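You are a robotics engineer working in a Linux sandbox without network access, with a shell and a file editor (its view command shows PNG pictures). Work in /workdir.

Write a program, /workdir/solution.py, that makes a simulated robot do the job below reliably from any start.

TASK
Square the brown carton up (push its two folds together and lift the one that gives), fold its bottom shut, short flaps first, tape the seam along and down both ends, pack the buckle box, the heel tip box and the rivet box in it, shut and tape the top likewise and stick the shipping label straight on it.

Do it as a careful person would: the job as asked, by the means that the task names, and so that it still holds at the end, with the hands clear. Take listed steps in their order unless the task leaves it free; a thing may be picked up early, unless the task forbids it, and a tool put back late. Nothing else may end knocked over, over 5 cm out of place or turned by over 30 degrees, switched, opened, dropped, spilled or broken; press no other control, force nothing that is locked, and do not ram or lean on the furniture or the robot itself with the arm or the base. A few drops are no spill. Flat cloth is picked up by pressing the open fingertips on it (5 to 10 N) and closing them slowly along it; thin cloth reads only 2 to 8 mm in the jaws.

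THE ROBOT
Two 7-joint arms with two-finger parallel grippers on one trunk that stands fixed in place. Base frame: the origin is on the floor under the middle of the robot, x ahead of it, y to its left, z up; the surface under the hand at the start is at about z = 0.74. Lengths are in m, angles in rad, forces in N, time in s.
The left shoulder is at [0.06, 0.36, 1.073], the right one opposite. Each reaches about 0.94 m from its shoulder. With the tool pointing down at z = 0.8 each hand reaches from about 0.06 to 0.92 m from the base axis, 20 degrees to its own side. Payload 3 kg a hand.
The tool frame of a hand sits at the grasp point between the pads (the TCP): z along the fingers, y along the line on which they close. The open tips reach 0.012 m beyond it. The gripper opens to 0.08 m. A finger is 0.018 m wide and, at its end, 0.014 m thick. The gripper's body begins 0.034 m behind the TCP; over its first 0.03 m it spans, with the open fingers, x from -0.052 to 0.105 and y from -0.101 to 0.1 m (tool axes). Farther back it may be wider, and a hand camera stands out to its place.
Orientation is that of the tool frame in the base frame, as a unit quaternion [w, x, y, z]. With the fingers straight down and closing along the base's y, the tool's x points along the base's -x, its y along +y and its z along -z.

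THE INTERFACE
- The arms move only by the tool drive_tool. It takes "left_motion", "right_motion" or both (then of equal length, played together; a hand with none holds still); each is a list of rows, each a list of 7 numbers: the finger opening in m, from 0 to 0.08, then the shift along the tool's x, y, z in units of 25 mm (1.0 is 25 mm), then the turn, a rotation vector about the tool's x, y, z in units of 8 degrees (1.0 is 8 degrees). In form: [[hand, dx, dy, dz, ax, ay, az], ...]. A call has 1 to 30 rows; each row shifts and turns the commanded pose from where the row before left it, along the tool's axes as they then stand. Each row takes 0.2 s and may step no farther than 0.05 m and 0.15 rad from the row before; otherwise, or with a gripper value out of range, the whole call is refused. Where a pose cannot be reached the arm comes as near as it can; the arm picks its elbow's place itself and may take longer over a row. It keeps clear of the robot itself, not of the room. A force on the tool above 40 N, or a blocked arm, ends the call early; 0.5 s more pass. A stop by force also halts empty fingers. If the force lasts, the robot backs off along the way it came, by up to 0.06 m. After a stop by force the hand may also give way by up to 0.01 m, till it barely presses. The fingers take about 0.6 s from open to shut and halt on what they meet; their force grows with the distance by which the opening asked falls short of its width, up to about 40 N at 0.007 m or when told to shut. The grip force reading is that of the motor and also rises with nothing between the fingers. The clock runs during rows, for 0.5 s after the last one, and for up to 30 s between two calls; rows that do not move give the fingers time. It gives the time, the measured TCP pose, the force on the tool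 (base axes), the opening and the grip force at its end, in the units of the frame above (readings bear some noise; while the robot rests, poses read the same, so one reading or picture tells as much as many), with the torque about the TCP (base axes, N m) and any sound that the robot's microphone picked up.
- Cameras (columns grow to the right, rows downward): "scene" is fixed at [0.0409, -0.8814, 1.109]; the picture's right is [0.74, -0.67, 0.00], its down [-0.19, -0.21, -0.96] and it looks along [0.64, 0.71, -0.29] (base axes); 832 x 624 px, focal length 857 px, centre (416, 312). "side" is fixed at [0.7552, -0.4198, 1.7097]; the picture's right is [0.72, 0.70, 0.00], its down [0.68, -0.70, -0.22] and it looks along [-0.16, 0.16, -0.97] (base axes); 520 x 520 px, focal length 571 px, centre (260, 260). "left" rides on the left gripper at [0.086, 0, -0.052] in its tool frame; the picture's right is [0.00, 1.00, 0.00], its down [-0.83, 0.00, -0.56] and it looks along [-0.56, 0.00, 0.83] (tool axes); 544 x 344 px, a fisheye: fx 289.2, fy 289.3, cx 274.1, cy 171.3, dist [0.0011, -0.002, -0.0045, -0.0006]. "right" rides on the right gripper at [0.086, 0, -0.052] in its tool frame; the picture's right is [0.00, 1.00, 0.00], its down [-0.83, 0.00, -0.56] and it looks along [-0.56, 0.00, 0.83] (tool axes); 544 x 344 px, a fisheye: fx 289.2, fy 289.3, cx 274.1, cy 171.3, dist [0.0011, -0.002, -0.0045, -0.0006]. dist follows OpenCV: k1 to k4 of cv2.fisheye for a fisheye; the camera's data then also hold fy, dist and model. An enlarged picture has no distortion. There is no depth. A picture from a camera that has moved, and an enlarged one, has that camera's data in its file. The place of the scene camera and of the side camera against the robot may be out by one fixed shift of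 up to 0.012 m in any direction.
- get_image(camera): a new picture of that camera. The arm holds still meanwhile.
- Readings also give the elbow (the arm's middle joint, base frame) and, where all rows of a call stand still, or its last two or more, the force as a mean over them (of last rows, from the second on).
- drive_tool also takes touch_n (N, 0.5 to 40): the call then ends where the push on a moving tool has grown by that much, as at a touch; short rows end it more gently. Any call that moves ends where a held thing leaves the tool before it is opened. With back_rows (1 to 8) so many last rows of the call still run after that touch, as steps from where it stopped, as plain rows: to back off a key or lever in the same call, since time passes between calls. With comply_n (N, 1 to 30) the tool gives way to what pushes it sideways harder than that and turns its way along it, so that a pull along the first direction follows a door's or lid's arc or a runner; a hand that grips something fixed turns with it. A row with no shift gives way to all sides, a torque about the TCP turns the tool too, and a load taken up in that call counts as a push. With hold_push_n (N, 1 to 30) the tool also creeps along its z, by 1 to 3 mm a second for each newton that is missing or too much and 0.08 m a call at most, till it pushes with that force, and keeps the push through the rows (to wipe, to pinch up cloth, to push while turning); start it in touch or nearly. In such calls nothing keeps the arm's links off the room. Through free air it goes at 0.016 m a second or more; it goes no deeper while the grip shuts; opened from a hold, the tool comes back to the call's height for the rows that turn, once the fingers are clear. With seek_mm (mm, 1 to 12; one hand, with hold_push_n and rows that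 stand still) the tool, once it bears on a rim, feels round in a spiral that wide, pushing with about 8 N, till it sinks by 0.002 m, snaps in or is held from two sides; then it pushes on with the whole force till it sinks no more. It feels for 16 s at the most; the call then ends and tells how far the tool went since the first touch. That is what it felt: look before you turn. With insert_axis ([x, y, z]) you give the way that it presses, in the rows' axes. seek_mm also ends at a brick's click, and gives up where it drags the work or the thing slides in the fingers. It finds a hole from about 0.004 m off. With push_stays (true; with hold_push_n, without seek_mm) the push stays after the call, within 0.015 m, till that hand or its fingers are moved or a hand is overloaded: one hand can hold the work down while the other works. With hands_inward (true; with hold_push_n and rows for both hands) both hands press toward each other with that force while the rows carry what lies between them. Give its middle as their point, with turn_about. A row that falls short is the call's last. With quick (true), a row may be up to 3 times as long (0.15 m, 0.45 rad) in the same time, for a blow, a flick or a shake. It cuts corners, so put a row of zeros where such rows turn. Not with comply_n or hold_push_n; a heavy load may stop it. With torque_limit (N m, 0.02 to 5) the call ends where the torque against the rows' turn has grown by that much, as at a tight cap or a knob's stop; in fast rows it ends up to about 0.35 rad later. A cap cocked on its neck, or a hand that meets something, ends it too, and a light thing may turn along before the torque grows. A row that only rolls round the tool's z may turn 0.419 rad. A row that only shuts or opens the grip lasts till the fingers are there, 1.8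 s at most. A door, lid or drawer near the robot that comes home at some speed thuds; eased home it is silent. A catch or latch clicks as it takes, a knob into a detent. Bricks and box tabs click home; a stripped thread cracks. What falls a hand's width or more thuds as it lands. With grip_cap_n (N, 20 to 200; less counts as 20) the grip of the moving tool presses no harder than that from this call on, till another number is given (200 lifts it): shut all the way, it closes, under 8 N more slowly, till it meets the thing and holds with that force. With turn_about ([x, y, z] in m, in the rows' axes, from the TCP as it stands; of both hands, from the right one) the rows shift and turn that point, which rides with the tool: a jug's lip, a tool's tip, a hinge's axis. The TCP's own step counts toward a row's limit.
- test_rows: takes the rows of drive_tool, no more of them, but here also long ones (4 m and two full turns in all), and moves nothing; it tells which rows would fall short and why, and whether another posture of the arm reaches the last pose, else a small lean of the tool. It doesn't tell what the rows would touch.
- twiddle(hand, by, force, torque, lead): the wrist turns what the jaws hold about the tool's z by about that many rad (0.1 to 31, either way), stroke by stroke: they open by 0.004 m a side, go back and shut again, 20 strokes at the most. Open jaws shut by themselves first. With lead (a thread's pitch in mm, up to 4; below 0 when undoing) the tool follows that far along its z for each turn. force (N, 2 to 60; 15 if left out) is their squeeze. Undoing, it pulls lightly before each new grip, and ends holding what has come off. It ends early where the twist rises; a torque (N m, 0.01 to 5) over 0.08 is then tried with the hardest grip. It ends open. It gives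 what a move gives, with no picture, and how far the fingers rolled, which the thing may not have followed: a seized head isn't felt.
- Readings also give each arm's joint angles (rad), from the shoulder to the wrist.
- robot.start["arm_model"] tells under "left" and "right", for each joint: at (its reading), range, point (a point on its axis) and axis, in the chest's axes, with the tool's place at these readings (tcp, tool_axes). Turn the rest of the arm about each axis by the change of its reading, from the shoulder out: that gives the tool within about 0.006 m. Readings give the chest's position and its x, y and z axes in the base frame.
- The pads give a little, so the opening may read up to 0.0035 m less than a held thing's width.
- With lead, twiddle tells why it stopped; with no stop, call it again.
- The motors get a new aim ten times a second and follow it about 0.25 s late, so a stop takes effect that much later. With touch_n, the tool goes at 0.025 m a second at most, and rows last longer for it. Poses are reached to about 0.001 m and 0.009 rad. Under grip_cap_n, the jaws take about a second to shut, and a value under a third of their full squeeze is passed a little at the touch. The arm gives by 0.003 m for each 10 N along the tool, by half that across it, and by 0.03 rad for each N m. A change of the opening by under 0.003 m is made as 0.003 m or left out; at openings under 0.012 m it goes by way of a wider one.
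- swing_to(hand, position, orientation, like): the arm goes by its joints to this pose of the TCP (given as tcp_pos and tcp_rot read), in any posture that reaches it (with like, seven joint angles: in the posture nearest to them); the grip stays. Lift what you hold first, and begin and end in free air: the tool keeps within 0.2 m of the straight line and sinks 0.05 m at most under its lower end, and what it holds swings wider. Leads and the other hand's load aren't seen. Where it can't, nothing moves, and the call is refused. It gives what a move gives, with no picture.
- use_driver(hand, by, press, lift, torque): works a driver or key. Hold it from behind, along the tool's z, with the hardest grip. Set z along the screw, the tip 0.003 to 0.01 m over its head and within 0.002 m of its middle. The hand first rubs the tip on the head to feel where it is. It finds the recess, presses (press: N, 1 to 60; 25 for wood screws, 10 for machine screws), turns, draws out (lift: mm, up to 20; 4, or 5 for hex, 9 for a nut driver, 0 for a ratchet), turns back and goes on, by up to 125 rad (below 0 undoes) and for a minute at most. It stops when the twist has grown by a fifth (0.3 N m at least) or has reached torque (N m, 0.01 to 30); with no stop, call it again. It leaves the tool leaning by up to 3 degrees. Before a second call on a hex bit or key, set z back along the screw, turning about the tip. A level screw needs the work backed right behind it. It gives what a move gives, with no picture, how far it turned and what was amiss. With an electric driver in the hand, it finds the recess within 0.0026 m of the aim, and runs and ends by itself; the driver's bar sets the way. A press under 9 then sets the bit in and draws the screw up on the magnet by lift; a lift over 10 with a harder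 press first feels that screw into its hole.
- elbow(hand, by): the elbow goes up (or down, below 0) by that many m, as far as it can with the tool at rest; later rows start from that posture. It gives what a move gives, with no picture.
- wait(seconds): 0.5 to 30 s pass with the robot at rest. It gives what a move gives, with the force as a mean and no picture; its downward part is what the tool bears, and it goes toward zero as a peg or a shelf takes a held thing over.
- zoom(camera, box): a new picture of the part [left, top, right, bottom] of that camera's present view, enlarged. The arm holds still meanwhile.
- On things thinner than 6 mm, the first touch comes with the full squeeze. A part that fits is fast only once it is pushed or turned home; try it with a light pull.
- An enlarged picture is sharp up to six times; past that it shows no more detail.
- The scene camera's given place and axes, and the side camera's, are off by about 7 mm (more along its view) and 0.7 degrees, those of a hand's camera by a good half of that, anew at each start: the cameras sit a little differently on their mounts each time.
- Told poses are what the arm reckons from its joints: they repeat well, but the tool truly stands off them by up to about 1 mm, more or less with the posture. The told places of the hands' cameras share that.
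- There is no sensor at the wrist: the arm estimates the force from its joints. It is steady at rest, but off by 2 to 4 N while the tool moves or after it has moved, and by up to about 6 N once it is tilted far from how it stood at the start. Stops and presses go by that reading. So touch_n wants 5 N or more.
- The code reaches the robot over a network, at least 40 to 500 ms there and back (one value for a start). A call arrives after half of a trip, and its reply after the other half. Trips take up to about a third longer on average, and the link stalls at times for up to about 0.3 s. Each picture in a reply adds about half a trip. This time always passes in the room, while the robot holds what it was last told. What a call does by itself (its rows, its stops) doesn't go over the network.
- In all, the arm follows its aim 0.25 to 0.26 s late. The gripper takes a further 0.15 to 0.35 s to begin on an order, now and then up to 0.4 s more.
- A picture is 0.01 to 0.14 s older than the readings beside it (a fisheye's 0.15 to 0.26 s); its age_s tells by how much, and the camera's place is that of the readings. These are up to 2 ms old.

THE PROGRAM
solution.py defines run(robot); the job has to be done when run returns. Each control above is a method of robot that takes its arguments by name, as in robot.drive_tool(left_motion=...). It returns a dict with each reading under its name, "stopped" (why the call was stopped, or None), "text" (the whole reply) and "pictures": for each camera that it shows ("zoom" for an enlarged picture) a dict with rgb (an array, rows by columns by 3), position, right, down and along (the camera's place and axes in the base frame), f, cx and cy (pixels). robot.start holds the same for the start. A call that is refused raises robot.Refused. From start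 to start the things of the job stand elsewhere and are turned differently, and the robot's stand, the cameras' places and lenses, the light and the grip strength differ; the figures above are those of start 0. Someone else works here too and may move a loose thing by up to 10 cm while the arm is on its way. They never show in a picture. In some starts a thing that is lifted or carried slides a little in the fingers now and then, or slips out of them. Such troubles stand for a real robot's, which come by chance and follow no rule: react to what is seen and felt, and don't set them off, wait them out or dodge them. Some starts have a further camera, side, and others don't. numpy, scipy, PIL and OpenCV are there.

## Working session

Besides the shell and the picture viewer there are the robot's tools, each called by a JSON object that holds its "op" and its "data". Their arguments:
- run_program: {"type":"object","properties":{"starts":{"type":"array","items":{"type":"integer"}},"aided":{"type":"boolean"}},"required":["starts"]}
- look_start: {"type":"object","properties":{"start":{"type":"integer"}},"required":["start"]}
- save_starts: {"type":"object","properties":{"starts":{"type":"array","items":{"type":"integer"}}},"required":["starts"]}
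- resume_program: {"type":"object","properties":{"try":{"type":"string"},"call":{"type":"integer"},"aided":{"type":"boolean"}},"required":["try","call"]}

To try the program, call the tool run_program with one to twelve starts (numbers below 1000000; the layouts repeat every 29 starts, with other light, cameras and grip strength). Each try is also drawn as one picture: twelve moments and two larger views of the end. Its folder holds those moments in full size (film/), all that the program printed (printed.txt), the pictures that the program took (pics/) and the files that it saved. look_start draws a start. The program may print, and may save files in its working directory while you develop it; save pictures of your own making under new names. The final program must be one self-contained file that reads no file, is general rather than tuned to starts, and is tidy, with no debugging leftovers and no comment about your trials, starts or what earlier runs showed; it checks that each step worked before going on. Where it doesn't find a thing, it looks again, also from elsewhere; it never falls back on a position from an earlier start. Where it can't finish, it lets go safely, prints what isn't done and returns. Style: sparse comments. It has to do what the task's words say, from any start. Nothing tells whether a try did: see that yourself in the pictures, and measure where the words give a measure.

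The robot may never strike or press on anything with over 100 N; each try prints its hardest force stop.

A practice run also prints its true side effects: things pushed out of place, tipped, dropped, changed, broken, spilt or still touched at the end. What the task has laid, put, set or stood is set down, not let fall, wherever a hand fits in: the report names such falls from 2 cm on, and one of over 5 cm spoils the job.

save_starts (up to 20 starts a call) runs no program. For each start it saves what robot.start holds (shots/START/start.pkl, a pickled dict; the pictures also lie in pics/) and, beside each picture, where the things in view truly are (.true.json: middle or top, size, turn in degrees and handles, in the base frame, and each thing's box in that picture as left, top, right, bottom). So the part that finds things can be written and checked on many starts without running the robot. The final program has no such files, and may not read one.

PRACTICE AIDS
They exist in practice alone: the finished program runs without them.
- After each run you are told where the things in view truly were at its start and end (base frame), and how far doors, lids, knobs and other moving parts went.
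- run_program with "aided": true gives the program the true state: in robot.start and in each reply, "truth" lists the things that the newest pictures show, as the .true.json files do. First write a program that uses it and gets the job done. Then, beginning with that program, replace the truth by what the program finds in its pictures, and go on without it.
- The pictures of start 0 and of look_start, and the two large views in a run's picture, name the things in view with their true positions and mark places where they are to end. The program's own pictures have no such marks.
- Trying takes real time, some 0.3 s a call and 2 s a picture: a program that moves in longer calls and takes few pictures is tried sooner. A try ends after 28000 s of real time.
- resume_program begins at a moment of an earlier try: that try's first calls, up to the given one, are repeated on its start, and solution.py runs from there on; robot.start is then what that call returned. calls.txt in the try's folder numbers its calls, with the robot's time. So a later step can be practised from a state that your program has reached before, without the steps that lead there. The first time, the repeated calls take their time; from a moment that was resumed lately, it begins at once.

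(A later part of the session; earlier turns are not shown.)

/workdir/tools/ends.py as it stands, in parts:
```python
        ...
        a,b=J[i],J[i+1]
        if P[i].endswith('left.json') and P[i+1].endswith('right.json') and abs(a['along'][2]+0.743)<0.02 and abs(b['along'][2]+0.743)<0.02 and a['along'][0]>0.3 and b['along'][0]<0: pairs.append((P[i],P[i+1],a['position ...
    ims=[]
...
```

View /workdir/pics/e091a.png

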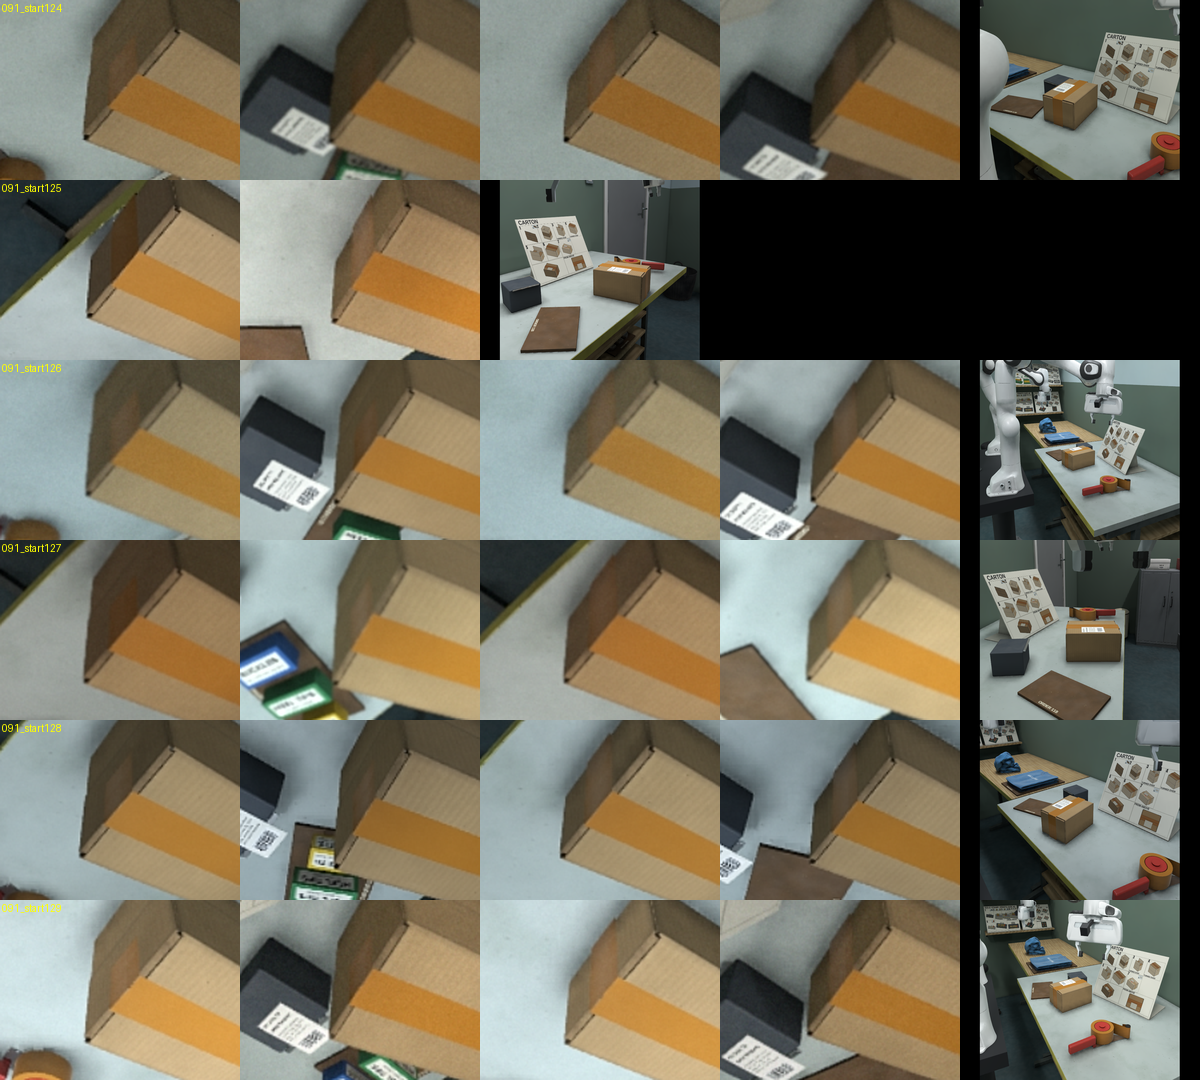

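View /workdir/pics/e091b.png

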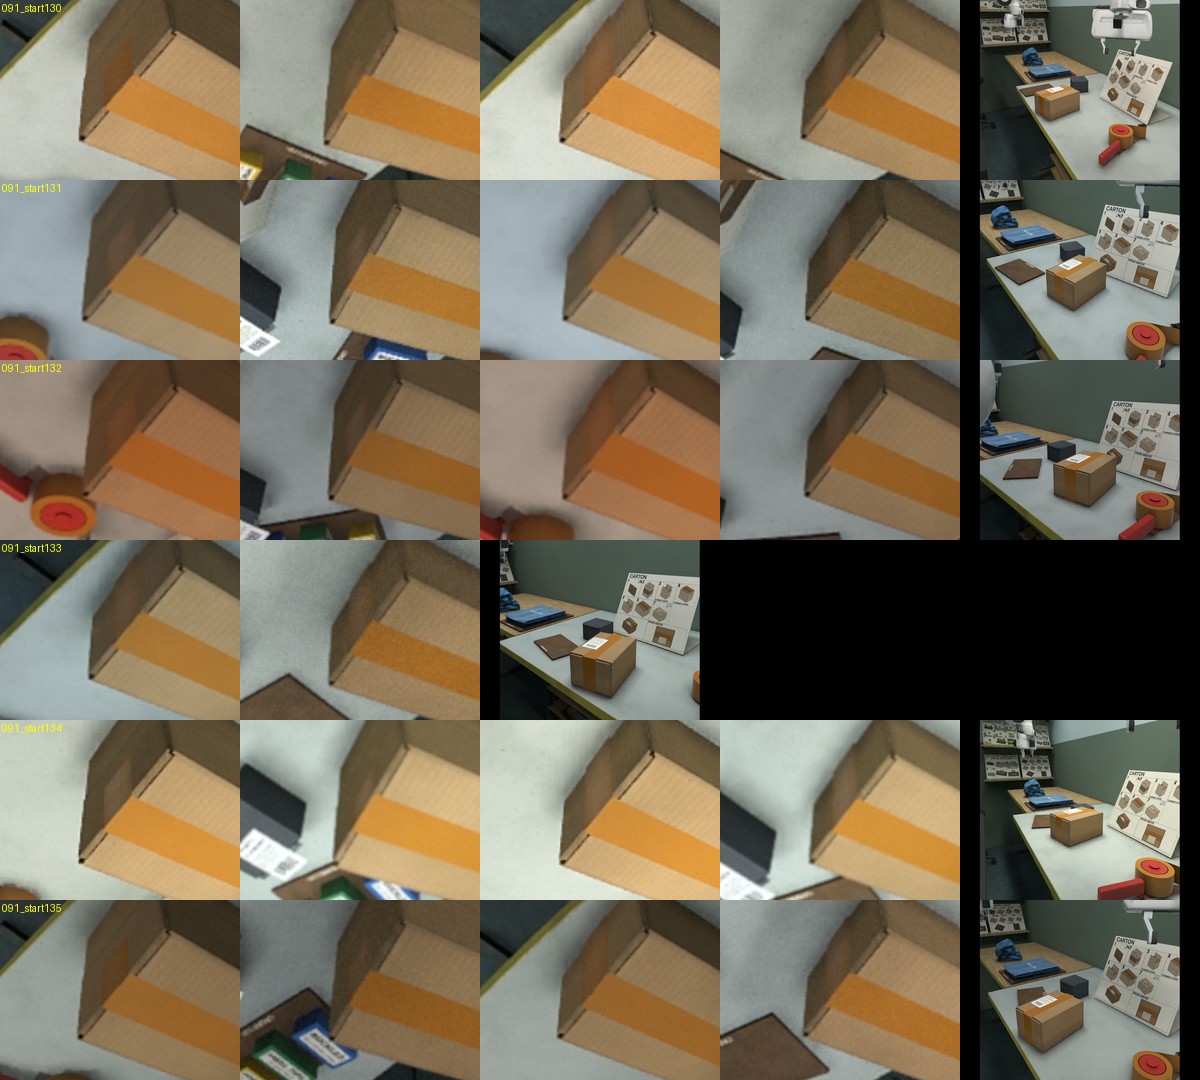

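```bash
cd /workdir; sed -i "s/abs(b\['along'\]\[2\]+0.743)<0.02/abs(b['along'][2]+0.76)<0.1/" tools/ends.py; python3 tools/ends.py 091 pics/e091c.png 125 133; for s in 127 135; do ls runs/091_start$s/pics | grep png | awk -F_ '$1>225' | tr '\n' ' '; echo; done; cat src/e_job.py
```

```text
091_start125 ['217', '436']
091_start133 ['220', '433']
230_left.png 231_right.png 243_left.png 244_right.png 247_left.png 248_right.png 251_right.png 254_left.png 256_left.png 265_left.png 270_left.png 271_right.png 275_right.png 279_left.png 281_left.png 289_left.png 295_left.png 296_right.png 300_right.png 303_left.png 305_left.png 307_left.png 309_left.png 313_left.png 314_right.png 318_right.png 321_left.png 323_left.png 331_left.png 337_left.png 338_right.png 342_right.png 344_left.png 345_right.png 353_left.png 354_right.png 364_left.png 365_right.png 386_left.png 387_right.png 390_left.png 391_right.png 395_right.png 397_right.png 450_left.png 451_right.png 453_left.png 454_right.png 457_left.png 464_right.png 480_left.png 481_right.png 485_right.png 487_right.png 490_right.png 492_right.png 
227_left.png 228_right.png 239_left.png 240_right.png 243_left.png 244_right.png 248_right.png 252_left.png 254_left.png 262_left.png 268_left.png 269_right.png 272_right.png 275_left.png 277_left.png 286_left.png 291_left.png 292_right.png 295_right.png 298_left.png 300_left.png 309_left.png 314_left.png 315_right.png 318_right.png 320_left.png 321_right.png 329_left.png 330_right.png 341_left.png 342_right.png 361_left.png 362_right.png 365_left.png 366_right.png 372_right.png 374_right.png 388_right.png 390_right.png 392_right.png 395_right.png 397_left.png 398_right.png 403_right.png 405_right.png 463_left.png 464_right.png 466_left.png 467_right.png 470_left.png 477_right.png 496_left.png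 497_right.png 501_right.png 504_right.png 506_right.png 508_right.png 
# ---------------------------------------------------------------- the job

class Job:
    def __init__(self, robot):
        self.robot = robot
        self.arms = Arms(robot)
        self.eyes = {hand: Eye() for hand in SIDE}
        self.level, self.lower, self.flaps = ON_FLAPS, 0, (0, 0)
        self.has_gun = False
        self.lifted_from = {}

    # ---- looking

    def view(self, hand, held=()):
        picture = self.robot.get_image(camera=hand)['pictures'][hand]
        return View(picture, self.eyes[hand], self.arms.width(hand), held)

    def look(self, **poses):
        with suppress(Short):
            self.arms.move(**{hand: [pose._replace(w=0.08), Pose(), Pose()] for hand, pose in poses.items()})
        self.arms.realign(poses, 0.0025, 0.02)
        return [self.view(hand) for hand in poses]

    def look_from_sides(self, target, azimuth=70, distance=0.35, pitch=50, hands=SIDE):
        """Views of a place from the left and the right. The arms are brought to their usual postures meanwhile."""
        self.rise(max(0.96, target[2] + 0.16), *hands)
        views = self.look(**{h: kept_aside(h, view_of(h, target, distance, -SIDE[h] * azimuth, pitch), target[1])
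                             for h in hands})
        for hand in hands:
            self.arms.raise_elbow(hand)
            if self.arms.is_wound_up(hand):
                self.unwind(hand)
        return views

    def unwind(self, *hands):
        self.rise(1.18, *hands)
        for hand in hands:
            self.arms.swing(hand, self.parked(hand, height=1.18))

    def rise(self, height, *hands):
        low = [h for h in hands or SIDE if self.arms.aim[h].p[2] < height - 0.01]
        if low:
            with suppress(Short):
                self.arms.move(**{h: Pose(at(self.arms.aim[h].p, height)) for h in low})

    def parked(self, hand, aside=0.33, height=1.08):
        return Pose(vec(0.47, max(self.place[1], -0.25) + aside * SIDE[hand], height), rot(Z, -45 * SIDE[hand]) @ DOWN)

    def survey(self):
        """Finds the table's edge and the things on it."""
        places = {'left': 0.1, 'right': -0.42}
        views = self.look(**{h: view_pose(vec(0.38, y, 1.2), 0, 70) for h, y in places.items()})
        self.edge = self.table_edge(views)
        for ahead, aside in ((0.07, 0), (0.11, 0.08), (0.03, -0.08)):
            lenses = {hand: vec(self.edge + ahead, y + aside, 1.2) for hand, y in places.items()}
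            views += self.look(**{hand: view_pose(lens, 0, 58) for hand, lens in lenses.items()})
            middle = vec(self.edge + 0.2, -0.25, 0)
            guess = search(views, flat, tan, middle, 0.24, range(-180, 0, 10), 0.02)
            lying = calibrate(views, flat, brown, guess)
            tray = locate(views[::2], slab(TRAY, TABLE), tray_colour, middle + 0.35 * Y, 0.24, range(0, 180, 10))
            feeder = locate(views[::2], slab(FEEDER, TABLE), slate, tray.values + 0.17 * X, 0.22, range(-45, 45, 10))
            tape_gun = locate(views[1::2], gun, red, middle - 0.35 * Y, 0.24, range(-180, 180, 10))
            found = min(lying.match, tray.match, feeder.match, tape_gun.match) > 0.35
            if found and tray.match > 0.65:
                break
        if not found:
            raise Trouble('not all things of the job were found')
        self.place, self.tray, self.feeder, self.gun = lying.values, tray.values, feeder.values, tape_gun.values
        self.fixtures = np.vstack([rim(self.tray, np.array(TRAY) / 2), feeder_rim(self.feeder)])

    @staticmethod
    def table_edge(views):
        xs = np.arange(0.2, 0.6, 0.002)
        found = []
        for view in views:
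            for y in view.place()[0][1] + np.arange(-0.2, 0.2, 0.01):
                uv = view.pixels(np.column_stack([xs, xs * 0 + y, xs * 0 + TABLE]))
                lit = (sample(view.light, uv) > -0.45) & view.shows(uv)
                lit = np.convolve(lit, np.ones(5), 'same') > 4.5
                if lit.any():
                    found.append(xs[np.argmax(lit) - 2])
        return np.median(found)

    def spot(self, deep, wide, overhang=0.0, least=0.525):
        """The place best reached by both arms that has this much free room to the front and to the sides."""
        place = vec(max(0.525, least, self.edge + deep - overhang), -0.17, 0)
        while room(self.fixtures, place, (deep, wide)) < 0:
            place[1] -= 0.005
        return place

    def level_reach(self):
        """How far ahead the carton must be for the level left hand to get behind it clear of the right shoulder."""
        return 0.405 + np.sqrt(max(0.205 ** 2 - (self.spot(0.13, 0.125)[1] - SHOULDER['right'][1]) ** 2, 0))

    def taping_spot(self):
        """Far enough from the right shoulder, or turned enough, for the gun to go down the near end."""
        place = vec(max(np.clip(self.edge + 0.25, 0.567, 0.58), self.edge + 0.115), -0.17, 11)
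        while room(self.fixtures, place, (0.2, 0.095)) < 0:
            place += vec(0, -0.005, -0.4 * (place[2] > 0))
        return place

    # ---- taking and leaving things

    def find(self, hand, near, postures):
        """Seeks a loose thing with one hand's camera, from several sides if need be. Returns its posture and place."""
        self.rise(0.98, hand)
        for azimuth, distance, reach in ((0, 0.33, 0.16), (-40, 0.38, 0.22), (40, 0.38, 0.22), (0, 0.48, 0.36)):
            azimuth += bearing(at(near, 0) - SHOULDER[hand]) / 2
            views = self.look(**{hand: view_of(hand, at(near, TABLE + 0.03), distance, azimuth, 62)})
            fits = {thing: locate(views, thing.shape, thing.colour, near, reach, thing.yaws) for thing in postures}
            thing = max(fits, key=lambda thing: thing.certainty(views[0], fits[thing]))
            if thing.certainty(views[0], fits[thing]) > 0:
                return thing, fits[thing].values
        raise Trouble(f'the {thing.name} was not found')

    def pick(self, hand, near, postures):
        """Looks at a thing from just above till it is seen to lie there, then grips it and lifts it a little."""
        arms = self.arms
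        thing, place = self.find(hand, near, postures)
        for _ in range(6):
            grip = thing.grip(place)
            views = self.look(**{hand: grip._replace(p=grip.p + Z * 0.13)})
            found = fit(views, thing.shape, thing.colour, place, (0.02, 0.02, 10), WIDE)
            if found.match > 0.55:
                place, grip = found.values, thing.grip(found.values)
                arms.one(hand, grip._replace(p=grip.p + Z * 0.03))
                blocked = arms.one(hand, grip._replace(step=0.005), touch_n=9)
                if not blocked and abs(arms.pinch(hand, thing.force) - thing.width) < 0.005:
                    self.lifted_from.setdefault(thing.name, place)
                    with suppress(Slipped):
                        arms.one(hand, Pose(grip.p + Z * 0.03, step=0.008))
                        return thing, place
                arms.one(hand, Pose(w=0.08))
            thing, place = self.find(hand, place, postures)
        raise Trouble(f'the {thing.name} could not be gripped')

    def take_gun(self):
        _, self.gun = self.pick('right', self.gun, [TapeGun])
        self.has_gun = True

    def put_gun(self, place, height):
        arms = self.arms
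        grip = TapeGun.grip(place)._replace(w=None)
        arms.one('right', grip._replace(p=grip.p + Z * height, step=0.03), Pose(grip.p + Z * 0.02, step=0.025))
        arms.one('right', grip._replace(step=0.004), touch_n=12)
        arms.one('right', Pose(w=0.06))
        self.gun, self.has_gun = place, False
        self.rise(0.98, 'right')

    def find_handle(self):
        """The free end of the gun's handle and the direction to its nose, however the gun lies."""
        self.rise(1.08)
        self.arms.one('left', self.parked('left', 0.55))
        for near in (self.gun, self.lifted_from['tape gun'], self.place + 0.2 * X, self.place + 0.2 * Y):
            for _ in range(3):
                near = at(near, TABLE + 0.03)
                ahead = bearing(near - SHOULDER['right']) / 2
                self.views = [self.look(right=view_of('right', near, 0.44, ahead + azimuth, pitch))[0]
                              for azimuth, pitch in ((-55, 58), (-15, 78), (15, 55), (55, 68))]
                reds = cloud(self.views, red, near)
                if len(reds) < 100:
                    break
                if span(reds.mean(0), near) < 0.12:
                    return handle_in(self.views, reds)
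                near = reds.mean(0)
        raise Trouble('the tape gun was not found')

    def come_down(self, pose, force):
        """Brings the right hand to a pose along its fingers, the last stretch feeling its way."""
        near = pose.p - pose.R[:, 2] * 0.05
        above = at(near + unit(SHOULDER['right'] - near) * 0.04, 1.0)
        self.arms.one('right', pose._replace(p=above), Pose(near, step=0.025))
        self.arms.one('right', pose._replace(step=0.005), touch_n=force)

    def drag_gun(self, end, nose):
        """Draws the gun by its roll out of a place where the hand has no room for the handle."""
        arms, home = self.arms, self.lifted_from['tape gun']
        roll = end + nose * 0.17
        aside = Y * min(0, self.place[1] - 0.22 - roll[1])

        def clearance(pose):
            swept = np.vstack([pose.p + HAND_RIM @ pose.R.T + aside * f for f in np.linspace(0, 1, 12)])[:, :2]
            return min(room(swept, self.place, (LONG, SHORT)), self.edge + 0.47 - swept[:, 0].max(), 0.03)

        above = max((within_reach(roll + Z * 0.06, -Z, heading(180 + turn), 0.01)
                     for turn in sorted(range(-180, 180, 15), key=abs)), key=clearance)
        self.come_down(above, 6)
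        if arms.aim['right'].p[2] > above.p[2] + 0.02:
            raise Trouble('the hand found no way down to the tape gun')
        arms.one('right', arms.shifted('right', Z * -0.06, step=0.005), touch_n=6)
        arms.bear(15, right=-Z)
        top, self.gun = arms.aim['right'].p, home
        arms.one('right', Pose(top + aside, step=0.012), Pose(at(home, top[2]), step=0.012))

    def grip_handle(self, point, nose):
        """Grips the handle so lightly that the gun can swing down. Returns whether the gun stood on edge."""
        point = at(point, max(point[2], TABLE + TIP + 0.003))
        self.come_down(within_reach(point, nose * nose[2] - Z, -nose, 0.07), 12)
        width = self.arms.pinch('right', 20)
        if not 0.015 < width < 0.04:
            raise Trouble('the handle was missed')
        return width > 0.03

    def fetch_gun(self, end, nose):
        """Carries the gun to its place. One that stood on edge is set down so that it tips onto a side."""
        arms, home = self.arms, self.lifted_from['tape gun']
        on_edge = self.grip_handle(end + nose * 0.055, nose)
        right_of_carton = end[1] + max(0.3 * nose[1], 0) + 0.12 < self.place[1]
        high = 0.94 if right_of_carton else 1.1
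        ahead, self.gun = heading(home[2]), home
        down = Pose(at(home, GUN_LEVEL + 0.026 * on_edge) + rot(Z, home[2]) @ (BUTT + 0.058 * X),
                    rot(ahead, 40 * on_edge) @ tool(-Z, -ahead), step=0.008)
        arms.one('right', Pose(at(arms.aim['right'].p, high) + at(nose, 0) * 0.05, step=0.02),
                 Pose(at(down.p, high), down.R, step=0.025, about=-0.08 * X), Pose(at(down.p, 0.92), step=0.02))
        arms.one('right', down, touch_n=14)
        arms.one('right', Pose(w=0.08), *STILL)

    def flip_gun(self, end, nose):
        """Lets a gun that lies hub down hang from its handle's end, and lays it over its nose onto the other side."""
        arms = self.arms
        if self.grip_handle(end + nose * 0.022, nose):
            arms.one('right', Pose(w=0.07))
            return self.fetch_gun(end, nose)
        middle, ahead = at(end + nose * 0.15, TABLE), heading(bearing(nose) + 70)
        while stretch('right', Pose(middle - ahead * 0.187 + Z * 0.031, tool(ahead - Z, ahead))) > REACH:
            middle = middle + at(unit(SHOULDER['right'] - middle + ahead * 0.3), 0) * 0.01
        way = ((0.04, 0.3), (-0.08, 0.27), (-0.14, 0.243), (-0.187, 0.2), (-0.187, 0.06), (-0.187, 0.031))
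        arms.one('right', Pose(middle + Z * 0.32, step=0.015), Pose(R=tool(-Z, ahead)), Pose(R=tool(ahead - Z, ahead)),
                 *(Pose(middle + ahead * forth + Z * up, step=0.012) for forth, up in way))
        arms.one('right', Pose(w=0.06))

    def return_gun(self):
        """Sees to it that the gun lies hub up where it was first taken from, also after a fall."""
        home = self.lifted_from.get('tape gun')
        for tries in range(0 if home is None else 12):
            end, nose = self.find_handle()
            self.gun = at(end - rot(Z, bearing(nose)) @ BUTT, bearing(nose))
            found = fit(self.views, gun, red, self.gun, (0.02, 0.02, 10), WIDE)
            hub_up = found.match > 0.6
            if hub_up:
                self.gun = found.values
            off = max(span(self.gun, home) / 0.025, abs(wrap(self.gun[2] - home[2])) / 15)
            grip = end + nose * 0.055
            cramped = grip[0] > self.edge + 0.35 or room(grip[None, :2], self.place, (LONG, SHORT)) < 0.12
            if hub_up and off < 1:
                return
            if cramped and tries % 3 < 2:
                self.attempt(self.drag_gun, end, nose)
            else:
                self.attempt(self.flip_gun if off < 3 and not hub_up else self.fetch_gun, end, nose)
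        if home is not None:
            raise Trouble('the tape gun is not back in its place')

    def attempt(self, step, *arguments):
        """Runs a step whose outcome is looked at next, letting go if it goes wrong. Tells if it ran through."""
        try:
            step(*arguments)
        except Trouble as trouble:
            print('Trying again:', trouble)
            self.let_go()
            if isinstance(trouble, Short):
                self.unwind(*SIDE)
            return False
        return True

    def let_go(self):
        """Puts the gun back, sets down whatever else is held, opens the fingers and lifts the hands clear."""
        arms = self.arms
        if self.has_gun and arms.holds('right'):
            with suppress(Trouble):
                with suppress(Short):
                    arms.one('right', arms.shifted('right', Z * 0.1, step=0.015))
                self.release('left')
                arms.one('left', self.parked('left'))
                self.put_gun(self.lifted_from['tape gun'], 0.2)
        if self.has_gun:
            self.gun, self.has_gun = at(arms.aim['right'].p, self.gun[2]), False
        for hand in filter(arms.holds, SIDE):
            with suppress(Trouble):
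                arms.one(hand, Pose(at(arms.aim[hand].p, TABLE + 0.025), step=0.005), touch_n=7)
        self.release(*SIDE)

    def release(self, *hands):
        arms = self.arms
        arms.move(**{hand: Pose(w=min(arms.width(hand) + 0.02, 0.08)) for hand in hands})
        with suppress(Short):
            arms.move(**{hand: arms.shifted(hand, arms.aim[hand].R[:, 2] * -0.03, step=0.01) for hand in hands})
        self.rise(1.05, *hands)
```

View /workdir/pics/e091c.png

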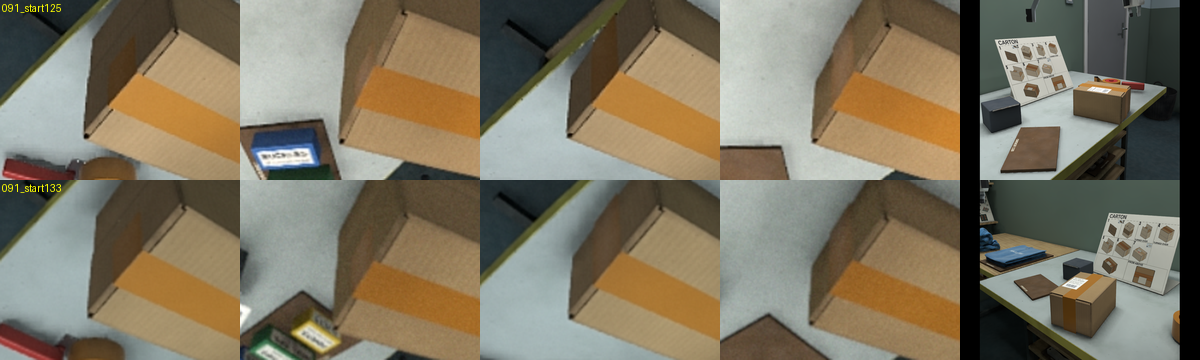

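```bash
cd /workdir; python3 - <<'EOF'
from PIL import Image,ImageDraw
def m(d,names,out,cols=3):
    M=Image.new('RGB',(408*cols,258*((len(names)+cols-1)//cols))); D=ImageDraw.Draw(M)
    for i,n in enumerate(names):
        M.paste(Image.open(f'runs/{d}/pics/{n}.png').convert('RGB').resize((408,258),Image.LANCZOS),(408*(i%cols),258*(i//cols))); D.text((408*(i%cols)+2,258*(i//cols)+2),n,fill=(255,255,0))
    M.save(out)
m('091_start127',['303_left','305_left','307_left','309_left','321_left','323_left'],'pics/r127.png')
m('091_start135',['374_right','388_right','390_right','392_right','395_right','403_right'],'pics/r135.png')
EOF
sed -n 325,350p runs/091_start135/calls.txt | tr '\n' ';'; echo; grep -n "class Box" -A42 src/*.py | cut -d- -f3- | head -70
```

```text
325 763.5 s drive_tool;326 764.0 s get_image;327 765.8 s drive_tool;328 767.9 s drive_tool;329 769.9 s drive_tool;330 771.0 s drive_tool;331 772.9 s drive_tool;332 774.0 s drive_tool;333 776.4 s drive_tool;334 778.4 s drive_tool;335 780.0 s drive_tool;336 781.7 s drive_tool;337 782.8 s drive_tool;338 787.0 s drive_tool;339 790.4 s drive_tool;340 790.9 s get_image;341 793.6 s drive_tool;342 794.1 s get_image;343 796.6 s drive_tool;344 797.1 s get_image;345 799.8 s drive_tool;346 800.2 s get_image;347 806.3 s drive_tool;348 806.7 s get_image;349 807.4 s get_image;350 811.0 s drive_tool;
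src/c_things.py:187:class Box:
    """How a box is told and gripped, as it lies flat or, after a slip, on its side."""
    force, yaws = 20, range(0, 180, 10)

    def __init__(self, name, on_side, hand, tray, feeder):
        self.name, self.on_side, self.hand, self.tray, self.feeder = name, on_side, hand, tray, feeder
        self.size = np.array(BOXES[name])[[0, 2, 1] if on_side else [0, 1, 2]]
        self.width = self.size[1]

    def base(self, place):
        return TABLE + TRAY[2] * (room(np.array([place[:2]]), self.tray, np.array(TRAY[:2]) / 2) < 0)

    def shape(self, place):
        return slab(self.size, self.base(place))(place)

    def colour(self, view):
        return np.maximum(paint(self.name, view), 0.7 * white(view))

    def certainty(self, view, found):
        """Above zero for a top that has the box's paint round a label, or all over and with a very close fit."""
        top = self.base(found.values) + self.size[2]
        rims = (np.insert(rim(found.values, self.size / 2 - inset), 2, top, 1) for inset in (0.0025, 0.014))
        frame, middle = (view.mean(paint(self.name, view), points) for points in rims)
        if frame - middle > 0.35 and not self.on_side:
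            return found.match - 0.55
        return found.match - 0.8 if frame > 0.35 and middle > 0.35 else -1

    def grip(self, place):
        """Across its top, the camera on the side that suits the wrist, leaning clear of the feeder."""
        middle = bearing(at(place, 0) - SHOULDER[self.hand]) - 20 * SIDE[self.hand]
        R = rot(Z, middle + wrap(place[2] - middle, 180)) @ DOWN
        p = at(place, self.base(place) + self.size[2] - 0.003)
        if room(feeder_rim(self.feeder), place, (0.021, 0.102)) < 0.012:
            toward = R[:, 1] * np.sign(R[:, 1] @ (at(self.feeder, 0) - p))
            R, p = rot(np.cross(toward, Z), 7) @ R, at(p, max(p[2], LABEL_LEVEL - 0.035))
        return Pose(p, R, min(self.width + 0.03, 0.08))
```

View /workdir/pics/r127.png

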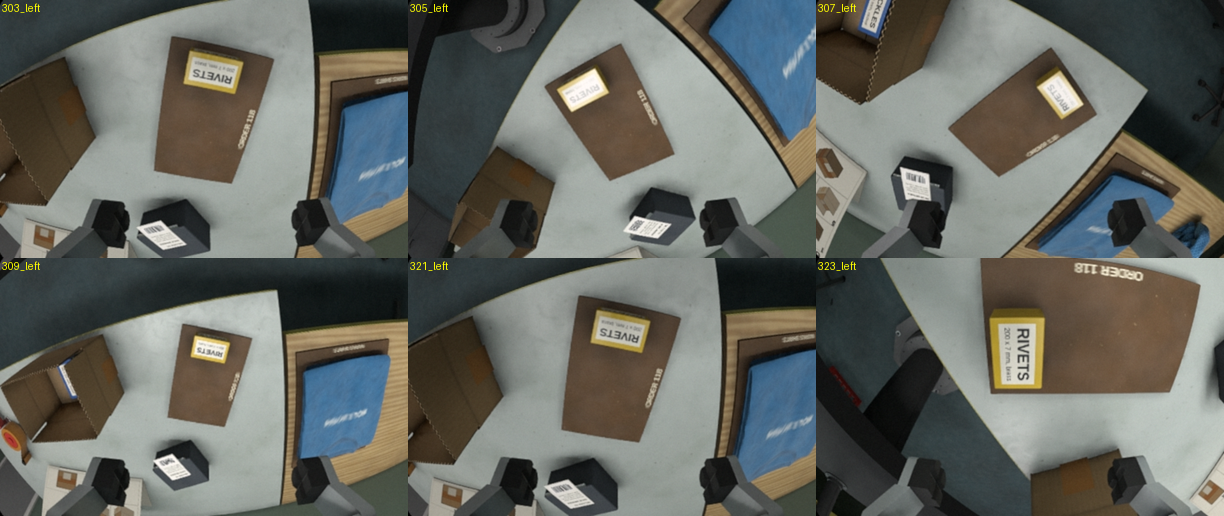

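View /workdir/pics/r135.png

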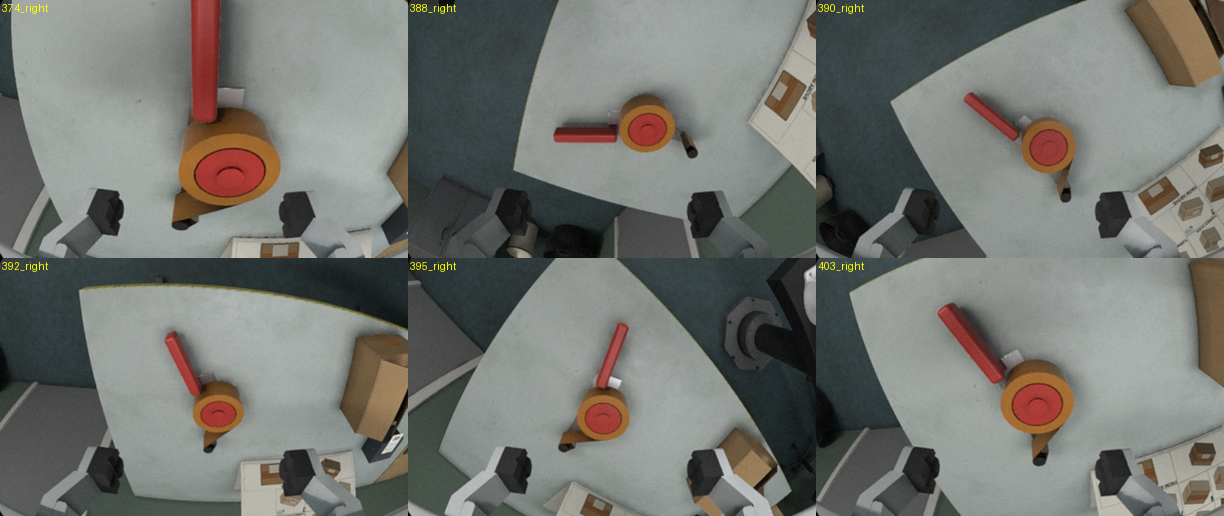

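```bash
cd /workdir; cat src/b_sight.py; cat tools/vl.py; sed -n 1,75p src/c_things.py
```

```text
# ---------------------------------------------------------------- sight

FRAME = (800, 520)
CORNERS = np.array([[x, y, z] for x in (-1, 1) for y in (-1, 1) for z in (-1, 1)], float)
WIDE = (20, 12, 7, 4, 3)
Fit = namedtuple('Fit', 'values match')


def block(middle, half, axes=np.eye(3)):
    return middle + (CORNERS * half) @ np.transpose(axes)


def placed(solids, p, R):
    return [p + solid @ R.T for solid in solids]


def ramp(value, low, high):
    return np.clip((value - low) / (high - low), 0, 1)


def sample(image, uv):
    uv = (np.asarray(uv) - 0.5).astype(np.float32)
    rows = uv.reshape(-1, uv.shape[-2], 2)
    found = cv2.remap(image, rows, None, cv2.INTER_LINEAR, borderMode=cv2.BORDER_REPLICATE)
    return found.reshape(uv.shape[:-1] + image.shape[2:])


def finger_solids(width):
    solids = []
    for side in (-1, 1):
        pad = block(vec(0, side * (width / 2 + 0.007), 0), (0.01, 0.0085, 0.0125))
        crank = block(vec(0, side * (width / 2 + 0.014), -0.027), (0.011, 0.014, 0.012))
        solids.append(np.vstack([pad, crank]))
    return solids


class Eye:
    """What is learnt about a hand camera: how it sits on its mount, and its colour cast."""

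    def __init__(self):
        self.mount = np.zeros(6)
        self.cast = None


class View:
    """A hand camera's picture, freed of distortion, with colours taken relative to the table's."""

    def __init__(self, picture, eye, width, held=()):
        self.eye = eye
        self.slack = np.zeros(3)
        self.f = picture['f']
        self.middle = np.array(FRAME) / 2
        self.told = np.array(picture['position']), np.column_stack([picture[k] for k in ('right', 'down', 'along')])
        lens = np.array([[self.f, 0, picture['cx'] - 0.5], [0, picture['fy'], picture['cy'] - 0.5], [0, 0, 1]])
        plain = np.array([[self.f, 0, self.middle[0] - 0.5], [0, self.f, self.middle[1] - 0.5], [0, 0, 1]])
        maps = cv2.fisheye.initUndistortRectifyMap(lens, np.array(picture['dist'], float), np.eye(3), plain, FRAME,
                                                   cv2.CV_32FC1)
        rgb = np.asarray(picture['rgb'], np.float32)[..., :3]
        self.rgb = cv2.remap(cv2.GaussianBlur(rgb, (0, 0), 0.6), *maps, cv2.INTER_LINEAR)
        self.seen = cv2.remap(np.ones(rgb.shape[:2], np.float32), *maps, cv2.INTER_LINEAR) > 0.999
        axes = self.told[1] @ np.column_stack([Y, -X * cos(LENS_TILT) - Z * sin(LENS_TILT),
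                                               Z * cos(LENS_TILT) - X * sin(LENS_TILT)]).T
        fingers = placed([*finger_solids(width), *held], self.told[0] - axes @ LENS, axes)
        self.seen &= cv2.dilate(self.cover(fingers), np.ones((13, 13))) == 0
        tone = np.log(cv2.GaussianBlur(self.rgb, (0, 0), 0.7) + 6)
        if eye.cast is None:
            eye.cast = self.table_tone(tone)
        tone -= eye.cast
        self.light = tone.mean(2)
        self.warm = tone[..., 0] - tone[..., 1]
        self.sunny = tone[..., 1] - tone[..., 2]

    def table_tone(self, tone):
        """The commonest colour among the bright pixels."""
        tone = tone[self.seen]
        tone = tone[tone.mean(1) > np.percentile(tone.mean(1), 50)][::7]
        mode = np.median(tone, axis=0)
        for _ in range(5):
            off = tone - mode
            apart = np.abs(np.diff(off)).sum(1) + 0.3 * np.abs(off.mean(1))
            mode = np.median(tone[apart < np.percentile(apart, 40)], axis=0)
        return mode

    def place(self):
        p, R = self.told
        return p + R @ self.eye.mount[:3] + self.slack, R @ turned(self.eye.mount[3:])

    def pixels(self, points):
        p, R = self.place()
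        d = (points - p) @ R
        return self.middle + self.f * d[..., :2] / np.maximum(d[..., 2:], 0.01)

    def rays(self, uv):
        d = np.concatenate([(uv - self.middle) / self.f, np.ones_like(uv[..., :1])], -1)
        return d / np.linalg.norm(d, axis=-1, keepdims=True)

    def shows(self, uv):
        within = np.all((uv > 1) & (uv < np.array(FRAME) - 1), axis=-1)
        return within & (sample(self.seen.astype(np.float32), uv) > 0.99)

    def mean(self, image, points):
        """The mean of an image over the visible points; nan if too few of them show."""
        uv = self.pixels(np.reshape(points, (-1, 3)))
        shown = self.shows(uv)
        return sample(image, uv)[shown].mean() if shown.mean() > 0.3 else np.nan

    def cover(self, solids):
        mask = np.zeros(FRAME[::-1], np.uint8)
        for solid in solids:
            hull = cv2.convexHull(np.round((self.pixels(solid) - 0.5) * 8).astype(np.int32))
            cv2.fillConvexPoly(mask, hull, 1, shift=3)
        return mask

    def outline(self, solids, gap=6):
        """Points along the silhouette: the corners that each lies between, its pixel and the outward normal."""
        ends, spots, normals, first = [], [], [], 0
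        for solid in solids:
            uv = self.pixels(solid)
            hull = cv2.convexHull(uv.astype(np.float32), returnPoints=False)[:, 0]
            for i, j in zip(hull, np.roll(hull, -1)):
                d = uv[j] - uv[i]
                count = min(int(np.linalg.norm(d) / gap + 0.5), 150)
                if count:
                    ends.append(np.tile([first + i, first + j], (count, 1)))
                    spots.append(uv[i] + np.outer((np.arange(count) + 0.5) / count, d))
                    normals.append(np.tile(unit([d[1], -d[0]]), (count, 1)))
            first += len(solid)
        ends, spots, normals = map(np.vstack, (ends, spots, normals))
        mask = self.cover(solids).astype(np.float32)
        free = (sample(mask, spots + 2 * normals) < 0.3) & (sample(mask, spots + 5 * normals) < 0.3)
        return ends[free], spots[free], normals[free]

    def edges(self, solids, colour, reach):
        """Seeks the coloured thing's edge across its silhouette. Gives corners, rays and the count of places tried."""
        ends, spots, normals = self.outline(solids)
        shown = self.shows(spots - 3 * normals) & self.shows(spots + 3 * normals) if len(spots) else []
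        if not np.any(shown):
            return np.zeros((0, 2), int), np.zeros((0, 3)), 0
        ends, spots, normals = ends[shown], spots[shown], normals[shown]
        offsets = np.arange(-reach - 3, reach + 3.1, 0.5)
        across = spots[:, None] + normals[:, None] * offsets[:, None]
        rgb, tint = sample(self.rgb, across), sample(colour(self), across)
        step = np.linalg.norm(rgb[:, 8:-4] - rgb[:, 4:-8], axis=2)
        gate = ramp(tint[:, :-12] - tint[:, 12:], 0.2, 0.6) * (self.shows(across[:, :-12]) & self.shows(across[:, 12:]))
        best = np.argmax(step * gate * (1 - 0.3 * np.abs(offsets[6:-6]) / reach), axis=1)
        rows = np.arange(len(best))
        near = np.clip(best[:, None] + np.arange(-3, 4), 0, step.shape[1] - 1)
        weight = np.maximum(step[rows[:, None], near] - 0.6 * step[rows, best][:, None], 1e-6)
        found = (weight * offsets[6:-6][near]).sum(1) / weight.sum(1)
        good = gate[rows, best] > 0.2
        return ends[good], self.rays(spots + normals * found[:, None])[good], len(spots)

    def misses(self, solids, ends, rays):
        """By how many pixels the rays pass the edges that they belong to."""
        p, R = self.place()
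        corners = np.vstack(solids) - p
        normal = np.cross(corners[ends[:, 0]], corners[ends[:, 1]])
        return self.f * np.sum(normal * (rays @ R.T), axis=1) / np.linalg.norm(normal, axis=1)


def search(views, shape, colour, guess, reach, yaws, grid=0.01):
    """Best place and yaw for a shape near a guess: its colour just within the silhouette, and not beyond."""
    line = np.arange(-reach, reach + 1e-9, grid)
    shifts = np.array([[x, y, 0] for x in line for y in line])
    tints = [np.where(view.seen, cv2.blur(colour(view), (3, 3)), 0.4) for view in views]
    tints = [np.pad(tint[1:-1, 1:-1], 1, constant_values=0.4) for tint in tints]
    best = (-np.inf, None)
    for yaw in yaws:
        solids = shape(vec(*guess[:2], yaw, *guess[3:]))
        corners = np.vstack(solids)
        score = np.zeros(len(shifts))
        for view, tint in zip(views, tints):
            ends, spots, normals = view.outline(solids, 10)
            if not len(spots):
                continue
            p, R = view.place()
            depth = np.linalg.norm(corners[ends].mean(1) - p, axis=1, keepdims=True)
            margin = normals * 0.7 * grid * view.f / depth
            for sign in (-1, 1):
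                points = p + view.rays(spots + sign * margin) @ R.T * depth
                score -= sign * sample(tint.astype(np.float32), view.pixels(points + shifts[:, None])).mean(1)
        k = np.argmax(score - 0.3 * np.linalg.norm(shifts, axis=1))
        if score[k] > best[0]:
            best = score[k], vec(*(guess[:2] + shifts[k, :2]), yaw, *guess[3:])
    return best[1]


def fit(views, shape, colour, guess, spread, reaches=(12, 7, 4, 3)):
    """Fits a shape's values to the edges in the views. The match is the share of its silhouette that is borne out."""
    guess, spread = np.array(guess, float), np.array(spread, float)
    state = np.zeros(len(guess))

    def misses(state):
        solids = shape(guess + state * spread)
        return np.concatenate([view.misses(solids, ends, rays) for view, (ends, rays, _) in zip(views, found)])

    def costs(state):
        off = misses(state) * 4 / reach
        return np.concatenate([np.sign(off) * np.sqrt(np.log1p(off ** 2)), state])

    for reach in reaches:
        solids = shape(guess + state * spread)
        found = [view.edges(solids, colour, reach) for view in views]
        state = least_squares(costs, state, max_nfev=12).x
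    match = np.sum(np.abs(misses(state)) < 2) / max(sum(tried for _, _, tried in found), 20)
    return Fit(guess + state * spread, match)


def locate(views, shape, colour, guess, reach, yaws, grid=0.01):
    return fit(views, shape, colour, search(views, shape, colour, guess, reach, yaws, grid), (0.05, 0.05, 20))


def cloud(views, colour, near):
    """The points of space round a place that have a colour in all views but one."""
    points = at(near, TABLE) + np.moveaxis(np.mgrid[-0.3:0.3:0.005, -0.3:0.3:0.005, 0.003:0.25:0.005], 0, -1)
    votes = sum(sample((colour(view) * view.seen).astype(np.float32), view.pixels(points)) > 0.5 for view in views)
    return points[votes >= len(views) - 1]


def calibrate(views, shape, colour, guess):
    """Finds the cameras' mounts from several views of one thing, allowing each view the arm's own small error."""
    eyes = list({id(view.eye): view.eye for view in views}.values())

    def seen_so(values):
        mounts, slacks = np.split(values[3:], [6 * len(eyes)])
        for eye, mount in zip(eyes, mounts.reshape(-1, 6)):
            eye.mount = mount
        for view, slack in zip(views, slacks.reshape(-1, 3)):
            view.slack = slack
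        return shape(values[:3])

    spread = [0.05, 0.05, 10] + ([0.003] * 3 + [0.005] * 3) * len(eyes) + [0.0005] * 3 * len(views)
    found = fit(views, seen_so, colour, np.concatenate([guess, np.zeros(len(spread) - 3)]), spread, WIDE)
    return Fit(found.values[:3], found.match)


# exec this: final-style sources + helpers for offline vision tests
import glob,json,pickle,sys,os,time
from PIL import Image
for f in sorted(glob.glob('/workdir/src/[a-c]_*.py')): exec(open(f).read())
np.set_printoptions(precision=4, suppress=True, linewidth=200)
sys.path.insert(0,'/workdir/tools')
from mont import mont
def loadpic(f):
    f=f.replace('.png','').replace('.json',''); c=json.load(open(f+'.json'))
    c['rgb']=np.array(Image.open(f+'.png').convert('RGB')); return c
def truth(s):
    T={}
    for f in glob.glob(f'/workdir/shots/{s}/pics/*.true.json'):
        for t in json.load(open(f))['things']: T[t['name']]=t
    return T
def loadlog(d):
    L=pickle.load(open(d+'/log.pkl','rb'))
    for e in L: e['cam']['rgb']=np.array(Image.open(d+'/'+e['file']).convert('RGB'))
    return L
def draw(v,items,tint=None):
    im=v.rgb.copy() if tint is None else np.repeat(tint(v)[...,None]*255,3,2)
    im[~v.seen]*=0.5; im=im.clip(0,255).astype(np.uint8).copy()
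    for solids,col in items:
        e,s,n=v.outline(solids,3)
        for u in s:
            if 0<u[0]<FRAME[0] and 0<u[1]<FRAME[1]: im[int(u[1]),int(u[0])]=col
    return im
def flat_truth(T):
    c=T['brown carton']; return vec(*(np.array(c['centre'])+heading(c['yaw'])*0.075)[:2],c['yaw'])
def runviews(run, where=None):
    d=sorted(glob.glob('/workdir/runs/'+run+'*'))[0]
    L=pickle.load(open(d+'/log.pkl','rb')); P=[f for f in sorted(glob.glob(d+'/pics/*.png')) if '/000_' not in f]
    out=[]; P=P[len(P)-len(L):]
    for e,f in zip(L,P):
        if where and not e['where'].startswith(where): continue
        eye=Eye(); eye.mount=e['mount']; eye.cast=e['cast']
        out.append((e,View(loadpic(f),eye,e['w'])))
    return out
def dirviews(d, where):
    L=pickle.load(open(d+'/log.pkl','rb')); P=[f for f in sorted(glob.glob(d+'/pics/*.png')) if '/000_' not in f]; P=P[len(P)-len(L):]
    out=[]
    for e,f in zip(L,P):
        if e['where'].startswith(where):
            eye=Eye(); eye.mount=e['mount']; eye.cast=e['cast']; out.append((e,View(loadpic(f),eye,e['w'])))
    return out
# ---------------------------------------------------------------- the things

BOARD, INSET = 0.0035, 0.0025
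LONG, SHORT, FLAP = 0.105, 0.075, 0.0765
HINGE = {'long': 0.048, 'short': 0.044}
TOP = HINGE['long'] + BOARD / 2
FLAT = np.array([LONG + SHORT, HINGE['long'] + FLAP])
ON_FLAPS, ON_BOTTOM, ON_END = TABLE + 0.1243, TABLE + 0.0503, TABLE + LONG + BOARD
BOXES = {'buckle box': (0.1, 0.052, 0.036), 'heel tip box': (0.11, 0.048, 0.038), 'rivet box': (0.07, 0.045, 0.032)}
TRAY = (0.24, 0.15, 0.008)
LABEL, LABEL_LEVEL = (0.09, 0.06, 0.0004), TABLE + 0.075
FEEDER = (0.118, 0.12, 0.075)
GUN_LEVEL = TABLE + 0.029
HANDLE, HANDLE_HALF = vec(-0.0908, -0.0176, 0), (0.0627, 0.0105, 0.015)
HUB, ROLLER, GRIP = vec(0.033, 0.009, 0.024), vec(0.1405, -0.0505, 0), vec(-0.047, -0.0176, 0)
BUTT = HANDLE - HANDLE_HALF[0] * X
CARTON_SPREAD = (0.05, 0.05, 20, 2, 10, 10, 10, 10)
ROLLER_RADIUS, TAB = 0.012, 0.047
CREEP = 0.00045  # how far the handle works out of the jaws for each degree that it is wrung


def brown(v):
    return np.minimum(ramp(v.warm, 0.04, 0.17), ramp(v.sunny, 0.06, 0.22))


def tan(v):
    return brown(v) * ramp(v.light, -0.75, -0.55)


def red(v):
    return ramp(v.warm, 0.3, 0.55) * ramp(v.sunny, 0.4, 0.25)


def amber(v):
    return ramp(v.warm, 0.22, 0.36) * ramp(v.sunny, 0.4, 0.55)


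def slate(v):
    return ramp(v.light, -0.45, -0.7) * ramp(np.abs(v.warm) + np.abs(v.sunny), 0.45, 0.3) * ramp(v.warm, 0.16, 0.1)


def paper(v):
    return ramp(v.light, -0.7, -0.35)


def white(v):
    return ramp(v.light, 0.05, 0.2)


def bare(v):
    return 1 - brown(v)


def paint(name, v):
    if name == 'buckle box':
        return ramp(v.sunny, -0.08, -0.25) * ramp(v.warm, 0.0, -0.1)
    if name == 'heel tip box':
        return ramp(v.warm, -0.1, -0.3) * ramp(v.sunny, 0.0, 0.12)
    return ramp(v.sunny - v.warm, 0.15, 0.4) * ramp(v.warm, -0.1, -0.03)


def tray_colour(v):
    dark_brown = np.minimum(ramp(v.warm, 0.05, 0.17), ramp(v.light, -0.42, -0.6))
    return np.max([dark_brown] + [0.7 * paint(name, v) for name in BOXES] + [0.7 * white(v)], axis=0)


def goods(v):
    return np.max([bare(v) * ramp(v.light, -0.6, -0.4)] + [paint(name, v) for name in BOXES], axis=0)


def carton(opening=90.0, lower=(0, 0, 0, 0), upper=(0, 0, 0, 0)):
    """Walls and flaps about the carton's middle, with its long side along x and its flaps' angles in turn."""
    side = SHORT * heading(opening)
    corners = [-LONG * X - side, LONG * X - side, LONG * X + side, -LONG * X + side]
    solids = []
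```

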